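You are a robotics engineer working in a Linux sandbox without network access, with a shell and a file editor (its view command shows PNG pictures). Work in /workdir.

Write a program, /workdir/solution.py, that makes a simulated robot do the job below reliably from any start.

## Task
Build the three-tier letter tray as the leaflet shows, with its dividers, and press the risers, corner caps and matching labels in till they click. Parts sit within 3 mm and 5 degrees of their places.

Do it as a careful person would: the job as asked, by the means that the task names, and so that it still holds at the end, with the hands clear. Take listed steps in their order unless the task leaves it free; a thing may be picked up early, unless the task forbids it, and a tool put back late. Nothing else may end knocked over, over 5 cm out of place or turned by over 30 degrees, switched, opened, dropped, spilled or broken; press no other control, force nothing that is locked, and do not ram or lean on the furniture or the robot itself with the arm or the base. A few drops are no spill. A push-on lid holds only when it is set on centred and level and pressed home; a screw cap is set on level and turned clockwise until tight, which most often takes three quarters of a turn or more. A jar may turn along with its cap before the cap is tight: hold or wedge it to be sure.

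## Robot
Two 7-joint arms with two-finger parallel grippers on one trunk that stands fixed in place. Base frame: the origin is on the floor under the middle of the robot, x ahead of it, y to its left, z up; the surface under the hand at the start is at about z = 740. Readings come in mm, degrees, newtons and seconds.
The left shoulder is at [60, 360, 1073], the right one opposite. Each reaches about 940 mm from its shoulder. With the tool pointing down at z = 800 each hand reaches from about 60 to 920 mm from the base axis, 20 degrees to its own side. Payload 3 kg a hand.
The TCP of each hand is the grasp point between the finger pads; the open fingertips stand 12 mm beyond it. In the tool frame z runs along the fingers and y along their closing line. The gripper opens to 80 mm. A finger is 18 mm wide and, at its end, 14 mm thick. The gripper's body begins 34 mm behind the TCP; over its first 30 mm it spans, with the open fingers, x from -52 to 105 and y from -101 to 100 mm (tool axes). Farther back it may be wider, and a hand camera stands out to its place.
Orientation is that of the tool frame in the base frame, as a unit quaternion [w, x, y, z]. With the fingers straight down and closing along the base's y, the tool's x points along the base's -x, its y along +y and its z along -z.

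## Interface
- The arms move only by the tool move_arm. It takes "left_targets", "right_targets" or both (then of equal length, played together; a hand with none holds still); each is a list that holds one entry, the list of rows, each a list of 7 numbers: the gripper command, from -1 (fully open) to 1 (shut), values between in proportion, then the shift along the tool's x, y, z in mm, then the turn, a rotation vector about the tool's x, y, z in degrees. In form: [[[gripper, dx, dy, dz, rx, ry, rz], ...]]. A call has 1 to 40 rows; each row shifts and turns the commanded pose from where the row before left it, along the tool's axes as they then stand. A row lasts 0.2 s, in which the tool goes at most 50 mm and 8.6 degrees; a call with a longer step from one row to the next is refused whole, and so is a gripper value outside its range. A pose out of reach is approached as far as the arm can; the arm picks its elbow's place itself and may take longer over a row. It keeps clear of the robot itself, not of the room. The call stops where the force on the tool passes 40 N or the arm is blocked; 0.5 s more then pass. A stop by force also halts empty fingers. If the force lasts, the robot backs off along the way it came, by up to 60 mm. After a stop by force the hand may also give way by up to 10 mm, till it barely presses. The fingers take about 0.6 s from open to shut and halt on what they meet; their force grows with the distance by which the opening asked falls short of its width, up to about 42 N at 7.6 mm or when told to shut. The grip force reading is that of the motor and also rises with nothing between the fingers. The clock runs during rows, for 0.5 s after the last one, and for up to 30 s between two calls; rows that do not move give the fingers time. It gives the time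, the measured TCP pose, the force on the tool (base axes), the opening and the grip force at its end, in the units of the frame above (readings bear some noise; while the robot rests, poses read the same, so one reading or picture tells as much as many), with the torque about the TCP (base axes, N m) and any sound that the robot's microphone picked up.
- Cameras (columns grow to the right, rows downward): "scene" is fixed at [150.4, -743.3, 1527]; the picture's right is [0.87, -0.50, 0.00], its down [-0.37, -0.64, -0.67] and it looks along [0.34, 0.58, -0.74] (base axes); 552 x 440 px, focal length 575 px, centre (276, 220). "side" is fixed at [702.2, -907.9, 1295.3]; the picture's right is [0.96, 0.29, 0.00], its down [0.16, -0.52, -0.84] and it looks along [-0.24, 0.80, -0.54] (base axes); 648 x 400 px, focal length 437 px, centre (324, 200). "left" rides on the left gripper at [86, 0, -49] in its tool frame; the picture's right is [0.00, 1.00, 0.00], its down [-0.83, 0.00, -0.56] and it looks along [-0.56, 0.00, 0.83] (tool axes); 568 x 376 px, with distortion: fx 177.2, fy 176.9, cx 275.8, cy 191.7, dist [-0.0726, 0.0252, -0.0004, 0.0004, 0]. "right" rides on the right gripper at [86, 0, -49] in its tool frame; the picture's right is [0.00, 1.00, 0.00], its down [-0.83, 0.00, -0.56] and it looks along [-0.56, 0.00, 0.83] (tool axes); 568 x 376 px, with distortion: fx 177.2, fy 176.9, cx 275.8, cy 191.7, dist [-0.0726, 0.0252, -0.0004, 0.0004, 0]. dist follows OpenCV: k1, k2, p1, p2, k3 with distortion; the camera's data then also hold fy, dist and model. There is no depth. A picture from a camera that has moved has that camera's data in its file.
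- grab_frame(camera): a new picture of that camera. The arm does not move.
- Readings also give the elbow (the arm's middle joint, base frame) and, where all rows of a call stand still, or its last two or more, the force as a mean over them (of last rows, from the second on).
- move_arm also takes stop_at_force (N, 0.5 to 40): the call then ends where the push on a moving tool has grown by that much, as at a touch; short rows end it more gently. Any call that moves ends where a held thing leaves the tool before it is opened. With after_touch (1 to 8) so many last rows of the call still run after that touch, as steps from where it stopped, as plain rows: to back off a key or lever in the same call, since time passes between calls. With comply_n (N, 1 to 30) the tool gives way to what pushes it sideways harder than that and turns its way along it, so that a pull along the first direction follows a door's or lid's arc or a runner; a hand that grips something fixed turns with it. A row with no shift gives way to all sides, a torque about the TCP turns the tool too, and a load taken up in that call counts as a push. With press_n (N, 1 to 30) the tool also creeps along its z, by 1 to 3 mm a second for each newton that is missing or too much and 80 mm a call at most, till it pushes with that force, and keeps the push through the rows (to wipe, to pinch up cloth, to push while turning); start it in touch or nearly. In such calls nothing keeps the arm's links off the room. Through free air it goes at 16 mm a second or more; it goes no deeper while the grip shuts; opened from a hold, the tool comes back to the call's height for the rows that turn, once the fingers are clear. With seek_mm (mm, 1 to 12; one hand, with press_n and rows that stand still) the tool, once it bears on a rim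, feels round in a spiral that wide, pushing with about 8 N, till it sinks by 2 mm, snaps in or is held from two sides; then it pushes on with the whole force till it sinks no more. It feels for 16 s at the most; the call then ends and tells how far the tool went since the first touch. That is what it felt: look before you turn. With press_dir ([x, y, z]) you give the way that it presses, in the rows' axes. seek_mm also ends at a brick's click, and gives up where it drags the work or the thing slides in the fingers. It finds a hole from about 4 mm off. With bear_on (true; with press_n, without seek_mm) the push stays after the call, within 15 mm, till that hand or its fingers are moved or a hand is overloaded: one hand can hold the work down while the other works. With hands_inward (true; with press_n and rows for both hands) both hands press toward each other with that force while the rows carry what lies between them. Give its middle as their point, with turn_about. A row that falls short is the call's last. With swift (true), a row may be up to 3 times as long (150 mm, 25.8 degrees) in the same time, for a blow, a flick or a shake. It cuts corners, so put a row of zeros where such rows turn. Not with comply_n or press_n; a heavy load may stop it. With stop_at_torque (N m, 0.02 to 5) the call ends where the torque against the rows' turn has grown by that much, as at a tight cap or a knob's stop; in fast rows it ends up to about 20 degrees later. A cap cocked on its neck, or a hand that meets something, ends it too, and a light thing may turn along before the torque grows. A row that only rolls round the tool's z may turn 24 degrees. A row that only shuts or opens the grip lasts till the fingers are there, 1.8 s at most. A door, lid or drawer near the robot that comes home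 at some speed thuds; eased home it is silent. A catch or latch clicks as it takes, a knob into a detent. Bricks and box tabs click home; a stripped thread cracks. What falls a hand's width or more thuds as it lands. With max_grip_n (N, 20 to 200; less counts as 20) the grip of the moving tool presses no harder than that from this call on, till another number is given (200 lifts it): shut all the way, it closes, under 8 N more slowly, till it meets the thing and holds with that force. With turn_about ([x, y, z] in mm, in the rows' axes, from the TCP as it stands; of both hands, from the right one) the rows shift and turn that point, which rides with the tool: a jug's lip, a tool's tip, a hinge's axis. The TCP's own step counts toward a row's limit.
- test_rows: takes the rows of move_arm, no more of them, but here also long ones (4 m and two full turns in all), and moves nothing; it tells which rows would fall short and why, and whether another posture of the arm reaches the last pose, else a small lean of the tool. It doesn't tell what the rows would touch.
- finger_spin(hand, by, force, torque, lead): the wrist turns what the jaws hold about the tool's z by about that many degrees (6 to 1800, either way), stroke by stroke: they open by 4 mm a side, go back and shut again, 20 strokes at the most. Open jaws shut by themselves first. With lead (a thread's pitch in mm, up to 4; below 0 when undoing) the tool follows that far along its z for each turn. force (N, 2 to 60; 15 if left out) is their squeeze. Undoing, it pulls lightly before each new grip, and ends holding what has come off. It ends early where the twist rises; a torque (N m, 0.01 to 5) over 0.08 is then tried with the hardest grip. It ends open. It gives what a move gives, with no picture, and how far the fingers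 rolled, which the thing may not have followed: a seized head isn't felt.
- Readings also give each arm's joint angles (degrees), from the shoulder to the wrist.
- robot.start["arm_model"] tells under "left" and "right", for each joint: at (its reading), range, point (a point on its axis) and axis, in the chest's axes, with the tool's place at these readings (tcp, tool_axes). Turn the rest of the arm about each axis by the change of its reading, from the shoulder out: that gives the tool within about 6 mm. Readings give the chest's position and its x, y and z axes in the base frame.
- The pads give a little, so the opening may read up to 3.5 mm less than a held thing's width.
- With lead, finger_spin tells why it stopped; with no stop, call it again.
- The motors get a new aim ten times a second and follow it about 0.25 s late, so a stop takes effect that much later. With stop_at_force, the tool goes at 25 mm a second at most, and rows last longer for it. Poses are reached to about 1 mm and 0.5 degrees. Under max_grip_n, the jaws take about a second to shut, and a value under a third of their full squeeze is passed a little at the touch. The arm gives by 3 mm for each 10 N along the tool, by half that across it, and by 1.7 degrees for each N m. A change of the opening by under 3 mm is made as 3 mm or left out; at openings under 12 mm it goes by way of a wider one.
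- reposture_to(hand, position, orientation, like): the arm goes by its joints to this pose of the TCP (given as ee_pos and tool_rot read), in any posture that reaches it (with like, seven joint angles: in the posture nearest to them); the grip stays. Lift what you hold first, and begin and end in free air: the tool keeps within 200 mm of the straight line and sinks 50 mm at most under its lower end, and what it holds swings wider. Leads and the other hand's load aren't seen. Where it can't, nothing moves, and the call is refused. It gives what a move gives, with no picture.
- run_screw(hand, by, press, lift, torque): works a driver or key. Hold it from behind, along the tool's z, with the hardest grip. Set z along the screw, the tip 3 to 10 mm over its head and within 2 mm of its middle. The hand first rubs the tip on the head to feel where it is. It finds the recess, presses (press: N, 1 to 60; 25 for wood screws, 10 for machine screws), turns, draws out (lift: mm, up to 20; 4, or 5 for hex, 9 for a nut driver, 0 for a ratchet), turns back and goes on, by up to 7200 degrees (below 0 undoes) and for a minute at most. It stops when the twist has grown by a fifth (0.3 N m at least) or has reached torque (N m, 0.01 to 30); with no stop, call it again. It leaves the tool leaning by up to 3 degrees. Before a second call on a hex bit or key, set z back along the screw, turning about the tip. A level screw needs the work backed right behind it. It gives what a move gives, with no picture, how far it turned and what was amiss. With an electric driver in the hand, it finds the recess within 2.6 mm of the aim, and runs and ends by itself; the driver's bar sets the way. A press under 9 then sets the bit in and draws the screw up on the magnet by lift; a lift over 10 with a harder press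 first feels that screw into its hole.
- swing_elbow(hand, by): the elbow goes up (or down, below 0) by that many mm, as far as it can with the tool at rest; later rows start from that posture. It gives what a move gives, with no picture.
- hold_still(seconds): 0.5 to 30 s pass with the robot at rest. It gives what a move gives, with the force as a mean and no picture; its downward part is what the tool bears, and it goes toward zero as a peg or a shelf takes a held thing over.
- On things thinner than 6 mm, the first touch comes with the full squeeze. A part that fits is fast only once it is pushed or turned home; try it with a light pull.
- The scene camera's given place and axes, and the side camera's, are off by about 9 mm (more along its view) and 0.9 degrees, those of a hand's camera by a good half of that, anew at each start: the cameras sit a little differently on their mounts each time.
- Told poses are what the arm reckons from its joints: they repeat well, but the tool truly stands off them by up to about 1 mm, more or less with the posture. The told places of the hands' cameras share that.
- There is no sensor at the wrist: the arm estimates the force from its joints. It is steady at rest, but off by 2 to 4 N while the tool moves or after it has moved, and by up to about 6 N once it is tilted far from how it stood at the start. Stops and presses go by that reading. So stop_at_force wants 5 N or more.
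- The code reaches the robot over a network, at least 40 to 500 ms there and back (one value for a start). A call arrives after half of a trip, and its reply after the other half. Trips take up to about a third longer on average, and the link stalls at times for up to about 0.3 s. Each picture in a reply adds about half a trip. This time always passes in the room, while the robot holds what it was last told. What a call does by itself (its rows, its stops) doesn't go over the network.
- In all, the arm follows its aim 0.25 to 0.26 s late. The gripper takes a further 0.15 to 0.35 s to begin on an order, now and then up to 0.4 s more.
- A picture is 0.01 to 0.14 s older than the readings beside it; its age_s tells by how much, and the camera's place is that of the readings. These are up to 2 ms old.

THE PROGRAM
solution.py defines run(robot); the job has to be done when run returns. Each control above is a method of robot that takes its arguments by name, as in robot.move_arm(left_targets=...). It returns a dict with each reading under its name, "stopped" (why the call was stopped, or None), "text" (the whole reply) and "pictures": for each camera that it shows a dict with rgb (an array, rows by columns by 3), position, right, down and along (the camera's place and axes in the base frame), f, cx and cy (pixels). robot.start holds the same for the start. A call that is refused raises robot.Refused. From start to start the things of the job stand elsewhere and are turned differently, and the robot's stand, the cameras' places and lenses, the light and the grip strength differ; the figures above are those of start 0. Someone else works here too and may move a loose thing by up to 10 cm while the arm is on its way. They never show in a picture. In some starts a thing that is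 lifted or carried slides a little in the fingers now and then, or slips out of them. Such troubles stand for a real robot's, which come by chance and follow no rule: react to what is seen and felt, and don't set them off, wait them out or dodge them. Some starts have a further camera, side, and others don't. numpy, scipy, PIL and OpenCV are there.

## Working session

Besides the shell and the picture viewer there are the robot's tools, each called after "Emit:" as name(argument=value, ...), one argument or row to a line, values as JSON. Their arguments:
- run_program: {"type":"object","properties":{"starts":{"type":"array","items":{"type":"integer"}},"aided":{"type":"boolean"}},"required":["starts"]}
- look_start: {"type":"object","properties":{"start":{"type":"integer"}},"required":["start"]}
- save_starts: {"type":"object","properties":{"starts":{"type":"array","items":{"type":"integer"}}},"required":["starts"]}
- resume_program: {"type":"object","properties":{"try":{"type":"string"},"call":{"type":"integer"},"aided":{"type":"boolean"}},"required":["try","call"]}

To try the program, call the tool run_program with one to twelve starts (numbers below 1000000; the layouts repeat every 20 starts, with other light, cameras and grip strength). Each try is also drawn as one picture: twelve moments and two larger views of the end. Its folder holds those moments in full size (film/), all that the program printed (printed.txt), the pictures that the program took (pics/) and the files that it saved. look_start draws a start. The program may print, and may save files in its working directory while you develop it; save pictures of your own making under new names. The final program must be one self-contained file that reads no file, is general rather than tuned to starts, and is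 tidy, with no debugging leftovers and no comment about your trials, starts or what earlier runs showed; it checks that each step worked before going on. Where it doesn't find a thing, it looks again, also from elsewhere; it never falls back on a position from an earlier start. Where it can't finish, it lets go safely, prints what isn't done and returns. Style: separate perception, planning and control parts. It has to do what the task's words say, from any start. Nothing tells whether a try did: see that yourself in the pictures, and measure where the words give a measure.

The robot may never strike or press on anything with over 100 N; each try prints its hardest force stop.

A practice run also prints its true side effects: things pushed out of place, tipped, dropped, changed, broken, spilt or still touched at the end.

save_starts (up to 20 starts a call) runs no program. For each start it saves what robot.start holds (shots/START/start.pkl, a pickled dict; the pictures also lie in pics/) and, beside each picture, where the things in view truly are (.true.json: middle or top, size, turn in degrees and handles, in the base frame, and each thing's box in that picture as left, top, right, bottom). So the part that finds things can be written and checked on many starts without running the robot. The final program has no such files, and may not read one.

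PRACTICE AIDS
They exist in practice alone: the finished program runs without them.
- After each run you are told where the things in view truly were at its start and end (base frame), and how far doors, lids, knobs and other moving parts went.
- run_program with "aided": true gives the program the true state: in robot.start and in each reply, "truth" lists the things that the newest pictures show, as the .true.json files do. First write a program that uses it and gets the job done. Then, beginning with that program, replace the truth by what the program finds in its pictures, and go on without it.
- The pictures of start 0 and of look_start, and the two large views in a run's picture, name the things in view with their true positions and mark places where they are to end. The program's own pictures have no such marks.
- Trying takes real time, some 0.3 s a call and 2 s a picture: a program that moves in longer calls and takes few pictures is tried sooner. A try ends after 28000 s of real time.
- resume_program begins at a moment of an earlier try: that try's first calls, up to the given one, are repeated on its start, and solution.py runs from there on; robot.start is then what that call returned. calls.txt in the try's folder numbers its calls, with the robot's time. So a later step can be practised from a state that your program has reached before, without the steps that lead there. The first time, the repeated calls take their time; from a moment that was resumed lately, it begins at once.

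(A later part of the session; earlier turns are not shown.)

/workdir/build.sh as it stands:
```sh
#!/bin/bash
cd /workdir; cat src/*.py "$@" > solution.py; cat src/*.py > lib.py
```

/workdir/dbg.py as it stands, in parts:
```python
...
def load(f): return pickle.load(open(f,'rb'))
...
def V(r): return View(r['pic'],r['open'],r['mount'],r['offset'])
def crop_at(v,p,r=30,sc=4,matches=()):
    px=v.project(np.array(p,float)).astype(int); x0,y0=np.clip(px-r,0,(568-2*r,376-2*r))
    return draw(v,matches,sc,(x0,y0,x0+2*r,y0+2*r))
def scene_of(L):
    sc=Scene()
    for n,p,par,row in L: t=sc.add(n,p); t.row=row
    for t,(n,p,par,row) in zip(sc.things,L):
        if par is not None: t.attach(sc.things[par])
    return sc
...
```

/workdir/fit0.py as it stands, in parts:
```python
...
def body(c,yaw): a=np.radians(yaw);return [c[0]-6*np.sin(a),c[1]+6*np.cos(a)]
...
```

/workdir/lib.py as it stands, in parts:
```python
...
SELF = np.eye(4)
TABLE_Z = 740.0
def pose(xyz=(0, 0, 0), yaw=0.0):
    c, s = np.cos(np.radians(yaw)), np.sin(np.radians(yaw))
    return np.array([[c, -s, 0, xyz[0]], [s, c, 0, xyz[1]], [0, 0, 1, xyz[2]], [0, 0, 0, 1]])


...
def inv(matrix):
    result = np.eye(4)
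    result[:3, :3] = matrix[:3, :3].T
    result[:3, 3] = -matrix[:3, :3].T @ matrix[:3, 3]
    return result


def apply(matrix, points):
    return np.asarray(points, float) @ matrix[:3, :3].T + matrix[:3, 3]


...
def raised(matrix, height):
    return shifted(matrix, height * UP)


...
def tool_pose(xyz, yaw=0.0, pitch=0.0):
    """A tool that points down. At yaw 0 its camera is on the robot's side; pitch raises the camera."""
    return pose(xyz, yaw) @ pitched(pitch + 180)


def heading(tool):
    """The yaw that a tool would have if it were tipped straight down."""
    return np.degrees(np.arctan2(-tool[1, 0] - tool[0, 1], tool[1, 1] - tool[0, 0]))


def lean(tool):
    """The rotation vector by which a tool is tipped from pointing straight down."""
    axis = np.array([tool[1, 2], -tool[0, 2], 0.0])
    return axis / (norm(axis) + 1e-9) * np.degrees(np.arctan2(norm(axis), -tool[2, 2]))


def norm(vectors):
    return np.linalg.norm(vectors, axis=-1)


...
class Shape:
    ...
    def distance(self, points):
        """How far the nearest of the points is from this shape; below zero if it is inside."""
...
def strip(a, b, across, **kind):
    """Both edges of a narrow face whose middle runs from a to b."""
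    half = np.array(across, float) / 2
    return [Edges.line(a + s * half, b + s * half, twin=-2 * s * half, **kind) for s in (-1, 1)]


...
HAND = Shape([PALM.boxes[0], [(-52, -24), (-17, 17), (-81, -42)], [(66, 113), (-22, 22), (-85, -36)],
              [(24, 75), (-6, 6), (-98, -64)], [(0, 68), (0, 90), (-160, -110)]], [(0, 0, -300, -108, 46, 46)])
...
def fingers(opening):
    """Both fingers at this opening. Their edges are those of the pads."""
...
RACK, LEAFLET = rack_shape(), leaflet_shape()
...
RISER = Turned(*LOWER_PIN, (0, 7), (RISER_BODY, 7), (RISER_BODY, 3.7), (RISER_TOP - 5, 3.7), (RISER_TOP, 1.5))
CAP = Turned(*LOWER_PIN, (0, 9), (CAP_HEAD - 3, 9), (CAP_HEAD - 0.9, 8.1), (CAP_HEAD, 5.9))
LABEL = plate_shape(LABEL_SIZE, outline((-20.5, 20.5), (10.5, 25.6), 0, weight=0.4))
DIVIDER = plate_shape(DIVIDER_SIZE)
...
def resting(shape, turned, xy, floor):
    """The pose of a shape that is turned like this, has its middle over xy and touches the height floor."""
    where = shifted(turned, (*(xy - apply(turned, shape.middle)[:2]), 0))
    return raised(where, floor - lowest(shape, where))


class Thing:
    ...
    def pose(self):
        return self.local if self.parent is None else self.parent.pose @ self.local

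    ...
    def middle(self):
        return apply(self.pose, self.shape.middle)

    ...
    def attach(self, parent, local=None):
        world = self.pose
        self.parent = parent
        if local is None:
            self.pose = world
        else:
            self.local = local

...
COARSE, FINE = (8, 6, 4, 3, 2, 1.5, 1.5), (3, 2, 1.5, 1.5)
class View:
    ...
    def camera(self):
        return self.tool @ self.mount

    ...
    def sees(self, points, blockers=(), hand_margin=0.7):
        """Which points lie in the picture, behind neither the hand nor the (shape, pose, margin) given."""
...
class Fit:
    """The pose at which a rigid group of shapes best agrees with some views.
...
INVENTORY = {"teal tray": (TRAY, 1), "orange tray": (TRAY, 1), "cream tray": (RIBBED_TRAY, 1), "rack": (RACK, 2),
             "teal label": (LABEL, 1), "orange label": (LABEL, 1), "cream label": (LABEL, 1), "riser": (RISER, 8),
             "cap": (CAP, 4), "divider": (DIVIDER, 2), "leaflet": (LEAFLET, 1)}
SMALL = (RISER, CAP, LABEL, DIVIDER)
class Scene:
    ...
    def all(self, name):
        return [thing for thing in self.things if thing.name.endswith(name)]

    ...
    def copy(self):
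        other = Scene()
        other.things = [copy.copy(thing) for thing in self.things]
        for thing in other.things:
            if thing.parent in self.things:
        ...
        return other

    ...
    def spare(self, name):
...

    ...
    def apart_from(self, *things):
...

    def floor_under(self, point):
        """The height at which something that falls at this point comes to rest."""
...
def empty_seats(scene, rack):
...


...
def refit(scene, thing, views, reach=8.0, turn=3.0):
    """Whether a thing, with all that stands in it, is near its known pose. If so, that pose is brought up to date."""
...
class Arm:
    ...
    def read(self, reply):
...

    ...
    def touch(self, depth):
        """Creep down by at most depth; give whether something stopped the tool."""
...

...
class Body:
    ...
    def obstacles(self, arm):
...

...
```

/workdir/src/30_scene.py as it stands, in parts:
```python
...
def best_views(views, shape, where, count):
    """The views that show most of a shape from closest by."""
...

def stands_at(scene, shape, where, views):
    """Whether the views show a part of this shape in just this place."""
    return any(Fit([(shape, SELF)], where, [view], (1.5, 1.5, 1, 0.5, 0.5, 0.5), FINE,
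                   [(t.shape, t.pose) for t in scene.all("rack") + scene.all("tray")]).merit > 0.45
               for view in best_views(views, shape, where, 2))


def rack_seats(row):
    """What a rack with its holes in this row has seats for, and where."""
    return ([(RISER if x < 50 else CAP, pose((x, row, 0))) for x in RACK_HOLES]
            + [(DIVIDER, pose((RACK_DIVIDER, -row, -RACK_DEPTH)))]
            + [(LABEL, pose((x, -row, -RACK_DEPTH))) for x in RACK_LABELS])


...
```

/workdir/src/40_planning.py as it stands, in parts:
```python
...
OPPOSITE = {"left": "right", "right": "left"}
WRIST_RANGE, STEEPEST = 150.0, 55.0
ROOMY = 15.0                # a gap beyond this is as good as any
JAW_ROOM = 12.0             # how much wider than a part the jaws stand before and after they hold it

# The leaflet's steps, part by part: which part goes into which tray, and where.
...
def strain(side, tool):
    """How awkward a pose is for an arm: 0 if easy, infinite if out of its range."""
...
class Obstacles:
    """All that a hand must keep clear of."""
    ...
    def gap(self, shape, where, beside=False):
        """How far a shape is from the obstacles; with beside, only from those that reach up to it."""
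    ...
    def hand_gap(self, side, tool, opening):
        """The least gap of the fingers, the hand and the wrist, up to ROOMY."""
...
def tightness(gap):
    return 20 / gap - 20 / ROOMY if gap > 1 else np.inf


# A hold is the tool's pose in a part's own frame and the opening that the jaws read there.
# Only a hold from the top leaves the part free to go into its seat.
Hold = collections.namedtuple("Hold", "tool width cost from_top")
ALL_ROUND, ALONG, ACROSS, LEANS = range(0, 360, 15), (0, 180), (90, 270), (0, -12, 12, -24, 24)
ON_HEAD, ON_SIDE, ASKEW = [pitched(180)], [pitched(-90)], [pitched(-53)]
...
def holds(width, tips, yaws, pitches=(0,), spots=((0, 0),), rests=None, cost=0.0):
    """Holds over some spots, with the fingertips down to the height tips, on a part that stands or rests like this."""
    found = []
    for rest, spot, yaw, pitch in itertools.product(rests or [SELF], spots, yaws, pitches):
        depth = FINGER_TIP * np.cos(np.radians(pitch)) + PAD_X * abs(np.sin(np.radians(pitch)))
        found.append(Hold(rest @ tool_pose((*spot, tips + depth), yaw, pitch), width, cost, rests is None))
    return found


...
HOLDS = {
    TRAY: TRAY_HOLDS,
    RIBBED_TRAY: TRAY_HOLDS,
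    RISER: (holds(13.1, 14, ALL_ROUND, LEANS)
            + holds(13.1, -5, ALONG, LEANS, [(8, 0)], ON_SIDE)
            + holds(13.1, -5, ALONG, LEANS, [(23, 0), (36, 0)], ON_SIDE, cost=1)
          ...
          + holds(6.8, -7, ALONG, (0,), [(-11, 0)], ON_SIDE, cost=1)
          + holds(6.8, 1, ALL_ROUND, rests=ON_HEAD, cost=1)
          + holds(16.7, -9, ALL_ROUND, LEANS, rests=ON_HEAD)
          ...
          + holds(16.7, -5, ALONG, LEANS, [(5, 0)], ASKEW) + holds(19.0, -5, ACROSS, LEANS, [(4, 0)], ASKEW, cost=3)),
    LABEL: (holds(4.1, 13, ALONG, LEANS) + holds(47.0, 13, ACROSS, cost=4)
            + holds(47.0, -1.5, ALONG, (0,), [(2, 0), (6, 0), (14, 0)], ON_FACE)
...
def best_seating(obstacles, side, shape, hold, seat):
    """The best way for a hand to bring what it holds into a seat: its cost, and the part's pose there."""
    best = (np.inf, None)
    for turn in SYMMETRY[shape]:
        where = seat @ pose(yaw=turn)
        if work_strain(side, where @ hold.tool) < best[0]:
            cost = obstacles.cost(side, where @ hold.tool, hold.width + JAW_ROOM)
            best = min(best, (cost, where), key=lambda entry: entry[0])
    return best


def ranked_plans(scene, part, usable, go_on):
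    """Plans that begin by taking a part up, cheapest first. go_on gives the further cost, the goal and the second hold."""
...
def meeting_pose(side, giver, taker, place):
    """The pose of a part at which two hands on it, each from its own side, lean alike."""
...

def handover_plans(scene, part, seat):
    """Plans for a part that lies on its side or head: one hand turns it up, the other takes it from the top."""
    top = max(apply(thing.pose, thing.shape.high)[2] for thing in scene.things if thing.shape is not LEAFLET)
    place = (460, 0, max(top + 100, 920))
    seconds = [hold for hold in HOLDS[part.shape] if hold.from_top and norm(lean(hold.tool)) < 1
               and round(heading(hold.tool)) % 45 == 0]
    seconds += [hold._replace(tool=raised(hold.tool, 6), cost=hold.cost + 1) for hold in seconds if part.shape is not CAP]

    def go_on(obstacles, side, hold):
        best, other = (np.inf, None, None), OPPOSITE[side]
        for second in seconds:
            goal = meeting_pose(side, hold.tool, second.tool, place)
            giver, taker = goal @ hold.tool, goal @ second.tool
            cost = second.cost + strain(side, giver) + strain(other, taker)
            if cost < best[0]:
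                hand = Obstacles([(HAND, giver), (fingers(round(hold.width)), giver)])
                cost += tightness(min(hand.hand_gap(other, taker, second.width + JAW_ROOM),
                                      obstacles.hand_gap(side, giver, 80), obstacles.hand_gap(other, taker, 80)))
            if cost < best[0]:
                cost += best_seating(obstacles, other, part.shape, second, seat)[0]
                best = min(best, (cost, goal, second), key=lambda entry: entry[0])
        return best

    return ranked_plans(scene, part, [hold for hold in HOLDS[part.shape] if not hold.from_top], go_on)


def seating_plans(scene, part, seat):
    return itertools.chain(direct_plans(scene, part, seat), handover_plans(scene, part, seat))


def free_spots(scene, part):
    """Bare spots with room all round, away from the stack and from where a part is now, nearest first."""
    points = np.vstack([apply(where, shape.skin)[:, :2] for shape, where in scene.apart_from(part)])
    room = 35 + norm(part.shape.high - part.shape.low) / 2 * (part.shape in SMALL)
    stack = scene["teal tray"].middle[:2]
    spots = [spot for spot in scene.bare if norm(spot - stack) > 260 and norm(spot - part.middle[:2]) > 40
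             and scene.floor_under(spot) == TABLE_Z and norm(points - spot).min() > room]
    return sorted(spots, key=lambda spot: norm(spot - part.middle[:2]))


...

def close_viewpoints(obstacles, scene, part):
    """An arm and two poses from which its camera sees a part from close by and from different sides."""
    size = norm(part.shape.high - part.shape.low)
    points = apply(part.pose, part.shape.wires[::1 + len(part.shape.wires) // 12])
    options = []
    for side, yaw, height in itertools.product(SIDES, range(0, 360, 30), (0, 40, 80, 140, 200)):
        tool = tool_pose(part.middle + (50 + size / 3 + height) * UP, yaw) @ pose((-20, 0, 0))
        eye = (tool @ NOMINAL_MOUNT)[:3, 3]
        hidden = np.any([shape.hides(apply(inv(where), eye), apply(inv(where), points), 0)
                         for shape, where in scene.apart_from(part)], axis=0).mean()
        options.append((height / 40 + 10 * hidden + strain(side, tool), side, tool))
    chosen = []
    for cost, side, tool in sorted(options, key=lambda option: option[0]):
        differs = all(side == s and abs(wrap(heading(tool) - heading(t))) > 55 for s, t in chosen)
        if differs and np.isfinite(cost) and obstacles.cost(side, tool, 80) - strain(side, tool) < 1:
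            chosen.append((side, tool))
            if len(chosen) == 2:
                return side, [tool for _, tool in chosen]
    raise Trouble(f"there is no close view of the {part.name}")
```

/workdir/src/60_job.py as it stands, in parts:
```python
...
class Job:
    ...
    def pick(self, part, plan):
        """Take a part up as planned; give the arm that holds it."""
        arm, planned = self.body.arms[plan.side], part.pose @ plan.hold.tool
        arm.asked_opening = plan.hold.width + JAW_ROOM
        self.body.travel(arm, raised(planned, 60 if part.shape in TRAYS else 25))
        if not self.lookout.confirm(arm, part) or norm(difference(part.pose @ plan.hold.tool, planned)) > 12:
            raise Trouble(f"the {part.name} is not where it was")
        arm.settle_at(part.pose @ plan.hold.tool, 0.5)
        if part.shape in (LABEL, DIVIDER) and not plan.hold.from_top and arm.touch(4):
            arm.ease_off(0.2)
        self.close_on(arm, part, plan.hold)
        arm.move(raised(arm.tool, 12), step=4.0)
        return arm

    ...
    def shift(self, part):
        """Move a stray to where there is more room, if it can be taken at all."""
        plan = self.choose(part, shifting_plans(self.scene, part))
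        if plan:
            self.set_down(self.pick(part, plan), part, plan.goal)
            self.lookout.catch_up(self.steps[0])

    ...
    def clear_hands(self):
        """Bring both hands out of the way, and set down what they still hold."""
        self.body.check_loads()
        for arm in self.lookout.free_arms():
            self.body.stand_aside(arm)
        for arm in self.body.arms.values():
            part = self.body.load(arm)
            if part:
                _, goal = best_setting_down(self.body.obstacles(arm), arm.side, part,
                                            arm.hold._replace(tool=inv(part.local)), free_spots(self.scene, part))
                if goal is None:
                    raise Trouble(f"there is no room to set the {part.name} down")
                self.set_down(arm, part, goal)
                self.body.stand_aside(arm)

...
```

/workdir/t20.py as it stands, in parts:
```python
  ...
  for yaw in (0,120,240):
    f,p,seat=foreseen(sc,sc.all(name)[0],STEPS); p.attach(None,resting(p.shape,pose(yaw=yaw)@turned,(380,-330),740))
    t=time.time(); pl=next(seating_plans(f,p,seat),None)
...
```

```bash
cd /workdir && python - <<'EOF'
import re
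p='src/40_planning.py'; s=open(p).read()
s=s.replace('''JAW_ROOM = 12.0             # how much wider than a part the jaws stand before and after they hold it
''','')
s=s.replace('''# A hold is the tool's pose in a part's own frame and the opening that the jaws read there.
# Only a hold from the top leaves the part free to go into its seat.
Hold = collections.namedtuple("Hold", "tool width cost from_top")''','''# A hold is the tool's pose in a part's own frame, the width that the jaws read there, and their opening before and
# after. Only a hold from the top leaves the part free to go into its seat.
Hold = collections.namedtuple("Hold", "tool width opening cost from_top")''')
s=s.replace('''        found.append(Hold(rest @ tool_pose((*spot, tips + depth), yaw, pitch), width, cost, rests is None))''','''        opening = width + (12 if width < 25 else 8)
        found.append(Hold(rest @ tool_pose((*spot, tips + depth), yaw, pitch), width, opening, cost, rests is None))''')
s=s.replace('hold.width + JAW_ROOM','hold.opening').replace('second.width + JAW_ROOM','second.opening')
s=s.replace('holds(13.1, -5, ALONG, LEANS, [(8, 0)], ON_SIDE)','holds(13.1, -5, ALONG, LEANS, [(4, 0)], ON_SIDE)')
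s=s.replace('holds(6.8, 1, ALL_ROUND, rests=ON_HEAD, cost=1)','holds(6.8, 0.5, ALL_ROUND, rests=ON_HEAD, cost=1)')
s=s.replace('''    LABEL: (holds(4.1, 13, ALONG, LEANS) + holds(47.0, 13, ACROSS, cost=4)''','''    LABEL: (holds(4.1, 13, ALONG, LEANS) + holds(47.0, 13, ACROSS, cost=4) + holds(47.0, 17, ACROSS, cost=5)''')
a=s.index('def handover_plans'); b=s.index('def seating_plans')
s=s[:a]+'''def finger_gap(first, second):
    """The least gap between the fingers of two hands that pass a part from one hold to another."""
    offset = inv(first.tool) @ second.tool
    pairs = [(fingers(round(a)), fingers(round(b))) for a, b in (
        (first.width, second.opening), (first.width, second.width), (first.opening, second.width))]
    return min(min(a.distance(apply(offset, b.wires)), b.distance(apply(inv(offset), a.wires))) for a, b in pairs)


def handover_plans(scene, part, seat):
    """Plans for a part that lies on its side or head: one hand turns it up, the other takes it from the top."""
    top = max(apply(thing.pose, thing.shape.high)[2] for thing in scene.things if thing.shape is not LEAFLET)
    place = (460, 0, max(top + 100, 920))
    seconds = [hold for hold in HOLDS[part.shape] if hold.from_top and norm(lean(hold.tool)) < 1
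               and round(heading(hold.tool)) % 90 == 0]
    seconds += [hold._replace(tool=raised(hold.tool, 6), cost=hold.cost + 1) for hold in seconds if part.shape is not CAP]

    def go_on(obstacles, side, hold):
        best, other = (np.inf, None, None), OPPOSITE[side]
        for second in seconds:
            goal = meeting_pose(side, hold.tool, second.tool, place)
            giver, taker = goal @ hold.tool, goal @ second.tool
            cost = second.cost + strain(side, giver) + strain(other, taker)
            if cost < best[0]:
                cost += tightness(finger_gap(hold, second)) / 4
            if cost < best[0]:
                cost += tightness(min(Obstacles([(HAND, giver)]).hand_gap(other, taker, second.opening),
                                      obstacles.hand_gap(side, giver, 80), obstacles.hand_gap(other, taker, 80)))
            if cost < best[0]:
                cost += best_seating(obstacles, other, part.shape, second, seat)[0]
                best = min(best, (cost, goal, second), key=lambda entry: entry[0])
        return best

    passable = [hold for hold in HOLDS[part.shape] if not hold.from_top and norm(lean(part.pose @ hold.tool)) < STEEPEST]
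    return ranked_plans(scene, part, [hold for hold in passable if any(finger_gap(hold, s) > 1 for s in seconds)], go_on)


'''+s[b:]
s=s.replace("    return 20 / gap - 20 / ROOMY if gap > 1 else np.inf","    return max(20 / gap - 20 / ROOMY, 0) if gap > 1 else np.inf")
open(p,'w').write(s)
p='src/60_job.py'; s=open(p).read()
s=s.replace('hold.width + JAW_ROOM','hold.opening').replace('second.width + JAW_ROOM','second.opening')
s=s.replace("if part.shape in (LABEL, DIVIDER) and not plan.hold.from_top and arm.touch(4):","if part.shape in (LABEL, DIVIDER) and not plan.hold.from_top and arm.touch(4):")
open(p,'w').write(s)
EOF
grep -n JAW_ROOM src/*.py; sed -i 's/(380,-330)/(350,-330) if name!="riser" else (330,-300)/' t20.py; ./build.sh dev/hook.py; python t20.py
```

```text
teal label [321. 169. 746.] (np.float64(6.6), 'left', 47.0, 0) 0.4
riser [ 324. -182.  754.] (np.float64(0.4), 'right', 13.1, 0) 0.6
riser [ 374. -182.  754.] (np.float64(0.3), 'right', 13.1, 0) 0.4
riser [ 424. -182.  754.] (np.float64(0.3), 'right', 13.1, 0) 0.5
riser [ 474. -182.  754.] (np.float64(0.2), 'right', 13.1, 0) 0.4
orange tray [452. 378. 740.] (np.float64(0.0), 'left', 2.8, 0) 0.1
cream label [400. 167. 746.] (np.float64(13.7), 'left', 47.0, 0) 0.1
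cap [523. 109. 754.] (np.float64(2.7), 'left', 16.7, 12) 0.8
cap [ 524. -182.  754.] (np.float64(2.4), 'right', 16.7, 12) 0.6
cap [573. 108. 754.] (np.float64(5.7), 'left', 16.7, 24) 1.5
cap [ 574. -152.  748.] None 1.5
divider [ 527. -236.  746.] (np.float64(0.0), 'right', 2.3, 0) 0.1
divider [527. 163. 746.] (np.float64(1.7), 'left', 2.3, 0) 0.2
riser 90 0 (np.float64(3.3), 'right', 13.1, 0, (array([ 0.,  0., 32.]), 90, -90, 45)) 0.8
riser 90 120 (np.float64(2.5), 'right', 13.1, 0, (array([ 0.,  0., 32.]), 90, -90, 45)) 0.7
riser 90 240 (np.float64(14.4), 'left', 13.1, 12, (array([ 0.,  0., 32.]), -90, 90, 39)) 0.7
cap 90 0 (np.float64(3.2), 'right', 6.8, 0, (array([ 0.,  0., 14.]), 90, -90, 45)) 0.4
cap 90 120 (np.float64(2.8), 'right', 6.8, 0, (array([ 0.,  0., 14.]), 90, -90, 45)) 0.4
cap 90 240 None 0.3
cap 180 0 (np.float64(3.7), 'right', 6.8, 0, (array([ 0.,  0., 14.]), -45, 45, 90)) 1.9
cap 180 120 (np.float64(3.7), 'right', 6.8, 0, (array([ 0.,  0., 14.]), -45, 45, 90)) 2.0
cap 180 240 (np.float64(3.7), 'right', 6.8, 0, (array([ 0.,  0., 14.]), -45, 45, 90)) 1.9
cap 53 0 (np.float64(5.3), 'right', 16.7, 17, None) 0.8
cap 53 120 (np.float64(6.5), 'right', 16.7, 17, None) 0.8
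cap 53 240 (np.float64(6.8), 'right', 16.7, 17, None) 0.5
cream label 90 0 (np.float64(2.9), 'right', 47.0, 0, (array([ 0.,  0., 31.]), 90, 0, 45)) 0.5
cream label 90 120 (np.float64(2.6), 'right', 47.0, 0, (array([ 0.,  0., 31.]), 90, 0, 45)) 0.4
cream label 90 240 None 0.2
divider 90 0 (np.float64(2.6), 'right', 37.0, 0, (array([ 0.,  0., 36.]), -180, 0, 45)) 0.4
divider 90 120 (np.float64(3.1), 'right', 37.0, 0, (array([ 0.,  0., 36.]), 0, 0, 45)) 0.2
divider 90 240 (np.float64(1.6), 'right', 37.0, 0, (array([ 0.,  0., 36.]), -180, 0, 45)) 0.3
```

```bash
cd /workdir && python - <<'EOF'
p='src/40_planning.py'; s=open(p).read()
a=s.index('def free_spots'); b=s.index('def close_viewpoints')
s=s[:a]+'''def resting_places(scene, part):
    """Poses in which a part, tilted as it is, could rest on the bare table away from the stack, nearest first."""
    obstacles = Obstacles(scene.apart_from(part))
    room = 35 + norm(part.shape.high - part.shape.low) / 2 * (part.shape in SMALL)
    stack, taken = scene["teal tray"].middle[:2], [part.middle[:2]]
    for spot in sorted(scene.bare, key=lambda spot: norm(spot - part.middle[:2])):
        if (norm(spot - stack) > 260 and norm(spot - taken).min() > 40 and scene.floor_under(spot) == TABLE_Z
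                and norm(obstacles.points[:, :2] - spot).min() > room):
            taken.append(spot)
            for turn in (0, 90, -90):
                goal = resting(part.shape, pose(yaw=turn) @ part.pose, spot, TABLE_Z)
                if obstacles.gap(part.shape, raised(goal, 2), beside=True) > ROOMY - 3:
                    yield goal


def best_setting_down(obstacles, side, hold, goals):
    """The first of some goals at which a hand can set a part down: the cost, and that goal."""
    for goal in goals:
        cost = obstacles.cost(side, raised(goal @ hold.tool, 2), hold.opening)
        if np.isfinite(cost):
            return cost, goal
    return np.inf, None


def foreseen(scene, part, steps):
    """The scene as it will be when a part is first wanted, that part in it, and its seat."""
    future = scene.copy()
    for step in steps:
        if step.name == part.name:
            return future, future.things[scene.things.index(part)], future[step.tray].pose @ step.seat
        for other in future.spare(step.name)[:1]:
            other.attach(future[step.tray], step.seat)
            other.fitted = True


def shifting_plans(scene, part, steps):
    """Plans that only move a part to a place from which it can be brought to its seat when it is wanted."""
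    future, twin, seat = foreseen(scene, part, steps)

    def handy(goal):
        twin.attach(None, goal)
        return any(seating_plans(future, twin, seat))

    goals = list(itertools.islice(filter(handy, itertools.islice(resting_places(scene, part), 24)), 6))
    return ranked_plans(scene, part, HOLDS[part.shape],
                        lambda obstacles, side, hold: (*best_setting_down(obstacles, side, hold, goals), None))


'''+s[b:]
open(p,'w').write(s)
p='src/60_job.py'; s=open(p).read()
s=s.replace("shifting_plans(self.scene, part))","shifting_plans(self.scene, part, self.steps))")
s=s.replace('''                _, goal = best_setting_down(self.body.obstacles(arm), arm.side, part,
                                            arm.hold._replace(tool=inv(part.local)), free_spots(self.scene, part))''','''                _, goal = best_setting_down(self.body.obstacles(arm), arm.side, arm.hold._replace(tool=inv(part.local)),
                                            resting_places(self.scene, part))''')
open(p,'w').write(s)
EOF
./build.sh dev/hook.py; cat > t22.py <<'EOF'
from dbg import *
import glob,collections
res=collections.defaultdict(list)
for d in sorted(glob.glob('runs/019_start*')):
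    for f in sorted(glob.glob(d+'/v*.pkl')):
        r=load(f)
        if r['open']<35 and r['open']>17.5:
            sc=scene_of(r['scene']); v=V(r)
            c=[t for t in sc.things if t.shape in SMALL and t.parent is not None and t.parent.shape is RACK and norm(t.pose[:2,3]-v.tool[:2,3])<8]
            if not c: continue
            p=c[0]; ok=refit(sc,p.parent,[v])
            oth=[(t.shape, t.pose) for t in sc.all("rack") + sc.all("tray")]
            ft=Fit([(p.shape, SELF)], p.pose, [v], (1.5, 1.5, 1, 0.5, 0.5, 0.5), FINE,oth)
            res[p.name.split()[-1]].append((round(ft.merit,2),ok))
for k,x in res.items(): print(k,len(x),sum(o for _,o in x),np.percentile([m for m,_ in x],(0,10,50,100)))
EOF
python t22.py
```

```text
label 25 25 [0.59 0.76 0.86 0.92]
riser 73 73 [0.44 0.59 0.7  0.81]
cap 11 11 [0.57 0.6  0.66 0.72]
divider 2 2 [0.73 0.75 0.81 0.89]
```

```bash
cd /workdir && cat > t23.py <<'EOF'
from dbg import *
import glob,collections
res=collections.defaultdict(list)
for d in sorted(glob.glob('runs/019_start*')):
    fs=sorted(glob.glob(d+'/v*.pkl'))
    for f in fs[12::3]:
        r=load(f); sc=scene_of(r['scene']); v=V(r)
        oth=[(t.shape, t.pose) for t in sc.all("rack") + sc.all("tray")]
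        for rack in sc.all('rack'):
            if rack.row is None: continue
            for shape,seat in empty_seats(sc,rack):
                w=rack.pose@seat
                if v.sees(apply(w,shape.wires[::9])).mean()>.7 and norm(v.camera[:3,3]-w[:3,3])<330:
                    res[[k for k,x in INVENTORY.items() if x[0] is shape][0]].append(Fit([(shape, SELF)], w, [v], (1.5, 1.5, 1, 0.5, 0.5, 0.5), FINE,oth).merit)
for k,x in res.items(): print(k,len(x),np.percentile(x,(50,90,99,100)))
EOF
python t23.py
```

```text
cap 169 [0.   0.06 0.22 0.26]
riser 563 [0.01 0.09 0.19 0.39]
teal label 210 [0.19 0.33 0.64 0.71]
```

```bash
cd /workdir && cat > t23.py <<'EOF'
from dbg import *
import glob,collections
res=[]
for d in sorted(glob.glob('runs/019_start*')):
    fs=sorted(glob.glob(d+'/v*.pkl'))
    for f in fs[12::3]:
        r=load(f); sc=scene_of(r['scene']); v=V(r)
        oth=[(t.shape, t.pose) for t in sc.all("rack") + sc.all("tray")]
        for rack in sc.all('rack'):
            if rack.row is None: continue
            for shape,seat in empty_seats(sc,rack):
                w=rack.pose@seat
                if shape is LABEL and v.sees(apply(w,shape.wires[::9])).mean()>.7 and norm(v.camera[:3,3]-w[:3,3])<330:
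                    ft=Fit([(shape, SELF)], w, [v], (1.5, 1.5, 1, 0.5, 0.5, 0.5), FINE,oth)
                    res.append((ft.merit,f,crop_at(v,w[:3,3]+(0,0,15),35,4,ft.matches)))
res.sort(key=lambda r:-r[0]); print([(round(m,2),f[9:]) for m,f,_ in res[:12]])
cv2.imwrite('v/a.png',np.vstack([np.hstack([r[2] for r in res[k:k+4]]) for k in (0,4)]))
EOF
python t23.py
```

```text
[(np.float64(0.71), 'start14/v0403.pkl'), (np.float64(0.67), 'start15/v0236.pkl'), (np.float64(0.64), 'start17/v0358.pkl'), (np.float64(0.63), 'start12/v0429.pkl'), (np.float64(0.58), 'start7/v0285.pkl'), (np.float64(0.57), 'start16/v0445.pkl'), (np.float64(0.56), 'start7/v0237.pkl'), (np.float64(0.55), 'start14/v0231.pkl'), (np.float64(0.51), 'start16/v0426.pkl'), (np.float64(0.42), 'start12/v0467.pkl'), (np.float64(0.41), 'start12/v0467.pkl'), (np.float64(0.39), 'start12/v0611.pkl')]
```

View /workdir/v/a.png

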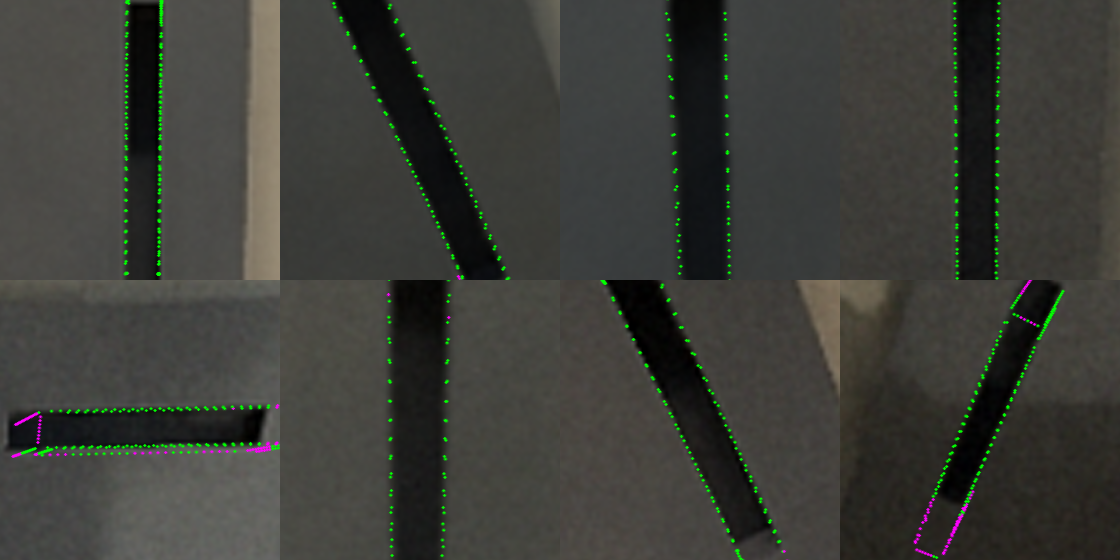

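```bash
cd /workdir && python - <<'EOF'
p='src/30_scene.py'; s=open(p).read()
a=s.index('def stands_at'); b=s.index('def rack_seats')
s=s[:a]+'''def stands_at(scene, shape, where, views):
    """Whether the views show a part of this shape in just this place. Seen edge on, an empty slot looks like a plate."""
    eyes = apply(inv(where), [view.camera[:3, 3] for view in views])
    oblique = [view for view, eye in zip(views, eyes) if shape in (RISER, CAP) or abs(eye[1]) > 0.15 * norm(eye)]
    return any(Fit([(shape, SELF)], where, [view], (1.5, 1.5, 1, 0.5, 0.5, 0.5), FINE,
                   [(t.shape, t.pose) for t in scene.all("rack") + scene.all("tray")]).merit > 0.42
               for view in best_views(oblique or views, shape, where, 2))


'''+s[b:]
open(p,'w').write(s)
EOF
./build.sh dev/hook.py
```

```text
(no output)
```

Emit:
run_program(
  starts=[9,1,6],
  aided=true,
)

```text
start 9: the program ran to its end; ended at 1149 s after 683 calls; force stops 0; side effects: none; picture: runs/021_start9/film.png
truly, at the start (base frame, mm): teal letter tray middle [490.0, -30.0, 756.0], turned -90.0 degrees; orange letter tray middle [457.0, 380.0, 755.0], turned 120.0 degrees; cream letter tray middle [470.0, -436.0, 755.0], turned -2.0 degrees; tray divider middle [529.0, 162.0, 765.0], turned -2.0 degrees; tray divider middle [528.0, -237.0, 765.0], turned 0.0 degrees; aluminium riser middle [324.0, 115.0, 777.0], turned -92.0 degrees; aluminium riser middle [325.0, -183.0, 777.0], turned -90.0 degrees; aluminium riser middle [374.0, 113.0, 777.0], turned -92.0 degrees; aluminium riser middle [375.0, -183.0, 777.0], turned -90.0 degrees; teal label tab middle [323.0, 169.0, 760.0], turned -2.0 degrees; aluminium riser middle [424.0, 112.0, 777.0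], turned -92.0 degrees; aluminium riser middle [425.0, -183.0, 777.0], turned -90.0 degrees; aluminium riser middle [474.0, 110.0, 777.0], turned -92.0 degrees; aluminium riser middle [475.0, -183.0, 777.0], turned -90.0 degrees; orange label tab middle [322.0, -237.0, 760.0], turned 0.0 degrees; corner cap middle [524.0, 109.0, 756.0], turned -92.0 degrees
truly, at the end (base frame, mm): teal letter tray middle [487.0, -31.0, 756.0], turned -89.0 degrees; orange letter tray middle [487.0, -31.0, 829.0], turned -89.0 degrees; cream letter tray middle [486.0, -31.0, 901.0], turned -89.0 degrees; tray divider middle [531.0, -30.0, 909.0], turned -89.0 degrees; tray divider middle [461.0, -32.0, 909.0], turned 91.0 degrees; aluminium riser middle [589.0, 59.0, 795.0], turned -88.0 degrees; aluminium riser middle [592.0, -117.0, 867.0], turned -59.0 degrees; aluminium riser middle [392.0, 55.0, 867.0], turned -58.0 degrees; aluminium riser middle [396.0, -121.0, 867.0], turned -135.0 degrees; teal label tab middle [377.0, -34.0, 762.0], turned -89.0 degrees; aluminium riser middle [588.0, 59.0, 867.0], turned -178.0 degrees; aluminium riser middle [593.0, -117.0, 795.0], turned -29.0 degrees; aluminium riser middle [393.0, 55.0, 795.0], turned -88.0 degrees; aluminium riser middle [397.0, -121.0, 795.0], turned -135.0 degrees; orange label tab middle [377.0, -34.0, 834.0], turned -88.0 degrees; corner cap middle [587.0, 59.0, 918.0], turned -29.0 degrees

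start 1: the program ran to its end; ended at 1484 s after 833 calls; force stops 0; side effects: none; picture: runs/021_start1/film.png
truly, at the start (base frame, mm): teal letter tray middle [490.0, 20.0, 756.0], turned -90.0 degrees; orange letter tray middle [466.0, 447.0, 755.0], turned -110.0 degrees; cream letter tray middle [506.0, -344.0, 755.0], turned -84.0 degrees; tray divider middle [528.0, 227.0, 765.0], turned 0.0 degrees; tray divider middle [528.0, -187.0, 765.0], turned 0.0 degrees; aluminium riser middle [325.0, 173.0, 777.0], turned -90.0 degrees; aluminium riser middle [325.0, -133.0, 777.0], turned -90.0 degrees; aluminium riser middle [375.0, 173.0, 777.0], turned -90.0 degrees; aluminium riser middle [375.0, -133.0, 777.0], turned -90.0 degrees; teal label tab middle [322.0, 227.0, 760.0], turned 0.0 degrees; aluminium riser middle [425.0, 173.0, 777.0], turned -90.0 degrees; aluminium riser middle [425.0, -133.0, 777.0], turned -90.0 degrees; aluminium riser middle [475.0, 173.0, 777.0], turned -90.0 degrees; aluminium riser middle [475.0, -133.0, 777.0], turned -90.0 degrees; orange label tab middle [322.0, -187.0, 760.0], turned 0.0 degrees; corner cap middle [445.0, 278.0, 749.0], turned 25.0 degrees
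truly, at the end (base frame, mm): teal letter tray middle [489.0, 20.0, 756.0], turned -90.0 degrees; orange letter tray middle [488.0, 20.0, 829.0], turned -90.0 degrees; cream letter tray middle [488.0, 21.0, 901.0], turned -90.0 degrees; tray divider middle [463.0, 21.0, 909.0], turned -90.0 degrees; tray divider middle [533.0, 21.0, 909.0], turned 90.0 degrees; aluminium riser middle [592.0, 108.0, 867.0], turned 105.0 degrees; aluminium riser middle [396.0, -68.0, 795.0], turned -180.0 degrees; aluminium riser middle [396.0, 108.0, 867.0], turned -166.0 degrees; aluminium riser middle [395.0, -68.0, 867.0], turned -46.0 degrees; teal label tab middle [378.0, 20.0, 762.0], turned -90.0 degrees; aluminium riser middle [592.0, 107.0, 795.0], turned 29.0 degrees; aluminium riser middle [591.0, -68.0, 867.0], turned 0.0 degrees; aluminium riser middle [396.0, 108.0, 795.0], turned 150.0 degrees; aluminium riser middle [592.0, -69.0, 795.0], turned 150.0 degrees; orange label tab middle [378.0, 20.0, 834.0], turned 90.0 degrees; corner cap middle [395.0, -67.0, 918.0], turned 56.0 degrees
orange tray: the orange tray is not where it was

start 6: the program ran to its end; ended at 1615 s after 939 calls; force stops 0; side effects: none; picture: runs/021_start6/film.png
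truly, at the start (base frame, mm): teal letter tray middle [490.0, 20.0, 756.0], turned -87.0 degrees; orange letter tray middle [504.0, 480.0, 755.0], turned 130.0 degrees; cream letter tray middle [439.0, -376.0, 755.0], turned 74.0 degrees; tray divider middle [527.0, 230.0, 765.0], turned 1.0 degrees; tray divider middle [528.0, -187.0, 765.0], turned 0.0 degrees; aluminium riser middle [325.0, 174.0, 777.0], turned -89.0 degrees; aluminium riser middle [325.0, -133.0, 777.0], turned -90.0 degrees; aluminium riser middle [375.0, 174.0, 777.0], turned -89.0 degrees; aluminium riser middle [375.0, -133.0, 777.0], turned -90.0 degrees; teal label tab middle [321.0, 228.0, 760.0], turned 1.0 degrees; aluminium riser middle [425.0, 175.0, 777.0], turned -89.0 degrees; aluminium riser middle [425.0, -133.0, 777.0], turned -90.0 degrees; aluminium riser middle [475.0, 176.0, 777.0], turned -89.0 degrees; aluminium riser middle [475.0, -133.0, 777.0], turned -90.0 degrees; orange label tab middle [322.0, -187.0, 760.0], turned 0.0 degrees; corner cap middle [454.0, 285.0, 749.0], turned 38.0 degrees
truly, at the end (base frame, mm): teal letter tray middle [490.0, 20.0, 756.0], turned -87.0 degrees; orange letter tray middle [490.0, 21.0, 829.0], turned -87.0 degrees; cream letter tray middle [490.0, 21.0, 901.0], turned -87.0 degrees; tray divider middle [527.0, 230.0, 765.0], turned 1.0 degrees; tray divider middle [528.0, -187.0, 765.0], turned 0.0 degrees; aluminium riser middle [588.0, 115.0, 867.0], turned -117.0 degrees; aluminium riser middle [403.0, -72.0, 867.0], turned -177.0 degrees; aluminium riser middle [392.0, 103.0, 867.0], turned -161.0 degrees; aluminium riser middle [598.0, -61.0, 867.0], turned 47.0 degrees; teal label tab middle [380.0, 14.0, 762.0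], turned -87.0 degrees; aluminium riser middle [588.0, 114.0, 795.0], turned 78.0 degrees; aluminium riser middle [598.0, -62.0, 795.0], turned 154.0 degrees; aluminium riser middle [392.0, 103.0, 795.0], turned -178.0 degrees; aluminium riser middle [402.0, -73.0, 795.0], turned -57.0 degrees; orange label tab middle [380.0, 14.0, 834.0], turned -87.0 degrees; corner cap middle [402.0, -72.0, 918.0], turned 57.0 degrees
cream tray: the part slipped out of the fingers
cap: the cap is awry in the fingers
cap: the fingers missed the cap
cap: the cap is not where it was
cap: the cap is not where it was
cap: the cap is not where it was
cap: the cap is not where it was
cap: the cap is not where it was
cap: the cap is not where it was
cap: the cap is not where it was
Not finished, because the cap could not be fitted. Left to fit: cap, divider, divider
```

```bash
cd /workdir; cat > lg.py <<'EOF'
import sys,re
# compact log: one line per part
for d in sys.argv[1:]:
    print('==',d); line=''
    for l in open(d+'/log.txt'):
        c,r=re.match(r'\[(\d+)\] (.*)',l.rstrip()).groups() if l.startswith('[') else ('',l)
        r=r.strip()
        if r.startswith('PICK'):
            m=re.match(r'PICK (.*?) \[.*?\] (\w)\w+ hd (\S+) lean (\S+) w (\S+) cost (\S+) (\w*) ?cpu',r); 
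            if line: print(line)
            line=f'[{c}] {m[1]} {m[2]} l{m[4]} w{m[5]} {m[7]}'
        elif r.startswith('touch'):
            z=re.findall(r'\[(.*?)\]',r); line+=' t%.1f'%float(z[1].split()[2])
        elif r.startswith('press'):
            m=re.match(r'press \((\d+),\) (\w+) \[(.*?)\]',r); line+=' p%s%s%.1f'%(m[1],'*' if m[2]=='True' else ':',float(m[3].split()[2]))
        elif r.startswith('TROUBLE'): line+=f' !![{c}]'+r[8:]
        elif r.startswith('SETDOWN'): line+=' '+r
        elif r.startswith('DONE'): line+=' OK'
    print(line)
EOF
python lg.py runs/021_start9 runs/021_start1 runs/021_start6
```

```text
== runs/021_start9
[45] cap r l25 w16.7  SETDOWN cap [578. 270. 747.] t756.2
[78] teal label l l0 w47.0  t6.4 p12:6.0 t6.9 p12:6.6 t0.6 p18*-1.3 OK
[137] riser l l0 w13.1  t1.2 p21*-0.3 OK
[164] riser r l0 w13.1  t1.0 p21*-0.8 OK
[192] riser l l0 w13.1  t1.4 p21*0.2 OK
[219] riser r l0 w13.1  t0.3 p21*-0.9 OK
[248] orange tray l l0 w2.8  t0.7 p8:0.6 OK
[277] orange label r l0 w47.0  t8.2 p12:7.9 t7.6 p12:7.4 t7.0 p12:0.4 p18*-1.1 OK
[337] riser l l0 w13.1  t1.0 p21*-0.4 OK
[361] riser r l0 w13.1  t0.5 p21*-1.0 OK
[385] riser l l0 w13.1  t1.8 p21*0.5 OK
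[413] riser r l0 w13.1  t0.8 p21*-0.6 OK
[444] cream tray r l0 w2.8  t1.4 p8:0.7 OK
[476] cream label l l0 w4.1  t7.7 p12:1.4 p18*0.0 OK
[504] cap l l0 w16.7  t0.0 p12*-1.3 OK
[535] cap r l12 w16.7  t4.3 p12*-1.7 OK
[564] cap l l12 w16.7  t6.1 p12*-2.0 OK
[593] cap l l24 w16.7  t7.2 p12*-0.8 OK
[623] divider r l0 w2.3  t23.8 p8:0.5 OK
[655] divider l l0 w2.3  t1.4 p8:1.4 OK
== runs/021_start1
[61] cap r l0 w6.8  SETDOWN cap [ 340. -290.  752.] t765.2
[92] teal label l l0 w47.0  t7.5 p12:7.4 t6.9 p12:6.7 t6.8 p12:6.7 t6.8 p12:6.7 t7.1 p12:7.1 t6.5 p12:6.5 t5.9 p17*-1.1 OK
[204] riser l l0 w13.1  t1.4 p21*0.3 OK
[234] riser r l0 w13.1  t0.2 p21*-1.1 OK
[261] riser l l0 w13.1  t1.2 p21*-0.2 OK
[288] riser r l0 w13.1  t0.7 p21*-0.8 OK
[314] orange tray l l0 w2.8  !![316]the orange tray is not where it was
[330] orange tray l l0 w2.8  t0.5 p8:0.1 OK
[354] orange label r l0 w4.1  t6.9 p12:0.2 p18*-1.1 OK
[389] riser l l0 w13.1  t1.8 p21*0.4 OK
[418] riser r l0 w13.1  t0.8 p21*-0.6 OK
[443] riser l l0 w13.1  t1.7 p21*0.5 OK
[470] riser r l0 w13.1  t0.8 p21*-0.7 OK
[499] cream tray r l0 w2.8  t2.1 p8:1.0 OK
[527] cream label l l0 w4.1  t9.3 p12:9.2 t1.3 p18*0.0 OK
[572] cap r l0 w16.7  t5.1 p12:4.9 t5.0 p12:4.9 t-1.5 p12*-2.5 OK
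[629] cap l l0 w16.7  t5.5 p12:5.2 t5.3 p12:4.9 t5.3 p12:5.1 t5.4 p12:5.2 t5.5 p12:2.8 p12*-2.4 OK
[715] cap r l0 w6.8 HANDOVER t0.0 p12*-1.6 OK
[753] cap l l12 w16.7  t6.9 p12*-0.9 OK
[778] divider l l0 w2.3  t1.6 p8:1.6 OK
[807] divider r l0 w2.3  t-1.2 p8:-1.8 OK
== runs/021_start6
[67] cap l l17 w16.7  SETDOWN cap [578. 310. 747.] t757.9
[98] teal label l l0 w47.0  t6.6 p12*-1.1 OK
[128] riser l l0 w13.1  t1.3 p21*-0.2 OK
[157] riser r l0 w13.1  t1.1 p21*-0.1 OK
[188] riser l l0 w13.1  t1.2 p21*-0.6 OK
[217] riser r l0 w13.1  t0.7 p21*-0.8 OK
[243] orange tray l l0 w2.8  t1.2 p8:0.5 OK
[272] orange label r l0 w47.0  t6.6 p12:6.5 t6.8 p12:6.7 t6.6 p12:6.5 t6.8 p12:6.6 t7.0 p12:6.7 t6.6 p12:6.7 t6.2 p17:5.7 t6.7 p17:6.4 t6.4 p17:6.2 t6.9 p17:6.5 t6.8 p17:6.6 t6.6 p17:6.5 t6.4 p17*-1.4 OK
[468] riser l l0 w13.1  t1.0 p21*-0.2 OK
[500] riser r l0 w13.1  t1.2 p21*-0.1 OK
[524] riser l l0 w13.1  t0.6 p21*-0.9 OK
[553] riser r l0 w13.1  t0.8 p21*-0.5 OK
[581] cream tray r l0 w2.8  !![591]the part slipped out of the fingers
[605] cream tray r l0 w2.8  t0.6 p8:0.2 OK
[632] cream label l l0 w4.1  t6.8 p12*-0.4 OK
[658] cap r l24 w16.7  t6.7 p12:6.3 t6.4 p12:6.2 t6.5 p12:6.2 t6.7 p12:6.6 t6.5 p12:6.4 t6.8 p12:6.5 t0.1 p12*-1.1 OK
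[780] cap l l0 w16.7  t5.4 p12*-2.1 OK
[810] cap r l17 w16.7  !![821]the cap is awry in the fingers SETDOWN cap [ 400. -350.  748.] t759.2
[848] cap l l0 w6.8 HANDOVER !![856]the fingers missed the cap
[876] cap r l17 w16.7  t1.2 p12*-0.3 OK
[901] cap l l0 w6.8 HANDOVER !![903]the cap is not where it was
[906] cap l l12 w16.7  !![908]the cap is not where it was
[912] cap l l0 w6.8 HANDOVER !![914]the cap is not where it was
[918] cap l l0 w6.8 HANDOVER !![920]the cap is not where it was
[924] cap l l0 w6.8 HANDOVER !![926]the cap is not where it was
[930] cap l l0 w6.8 HANDOVER !![932]the cap is not where it was
[935] cap l l12 w19.0  !![937]the cap is not where it was !![937]the cap could not be fitted
```

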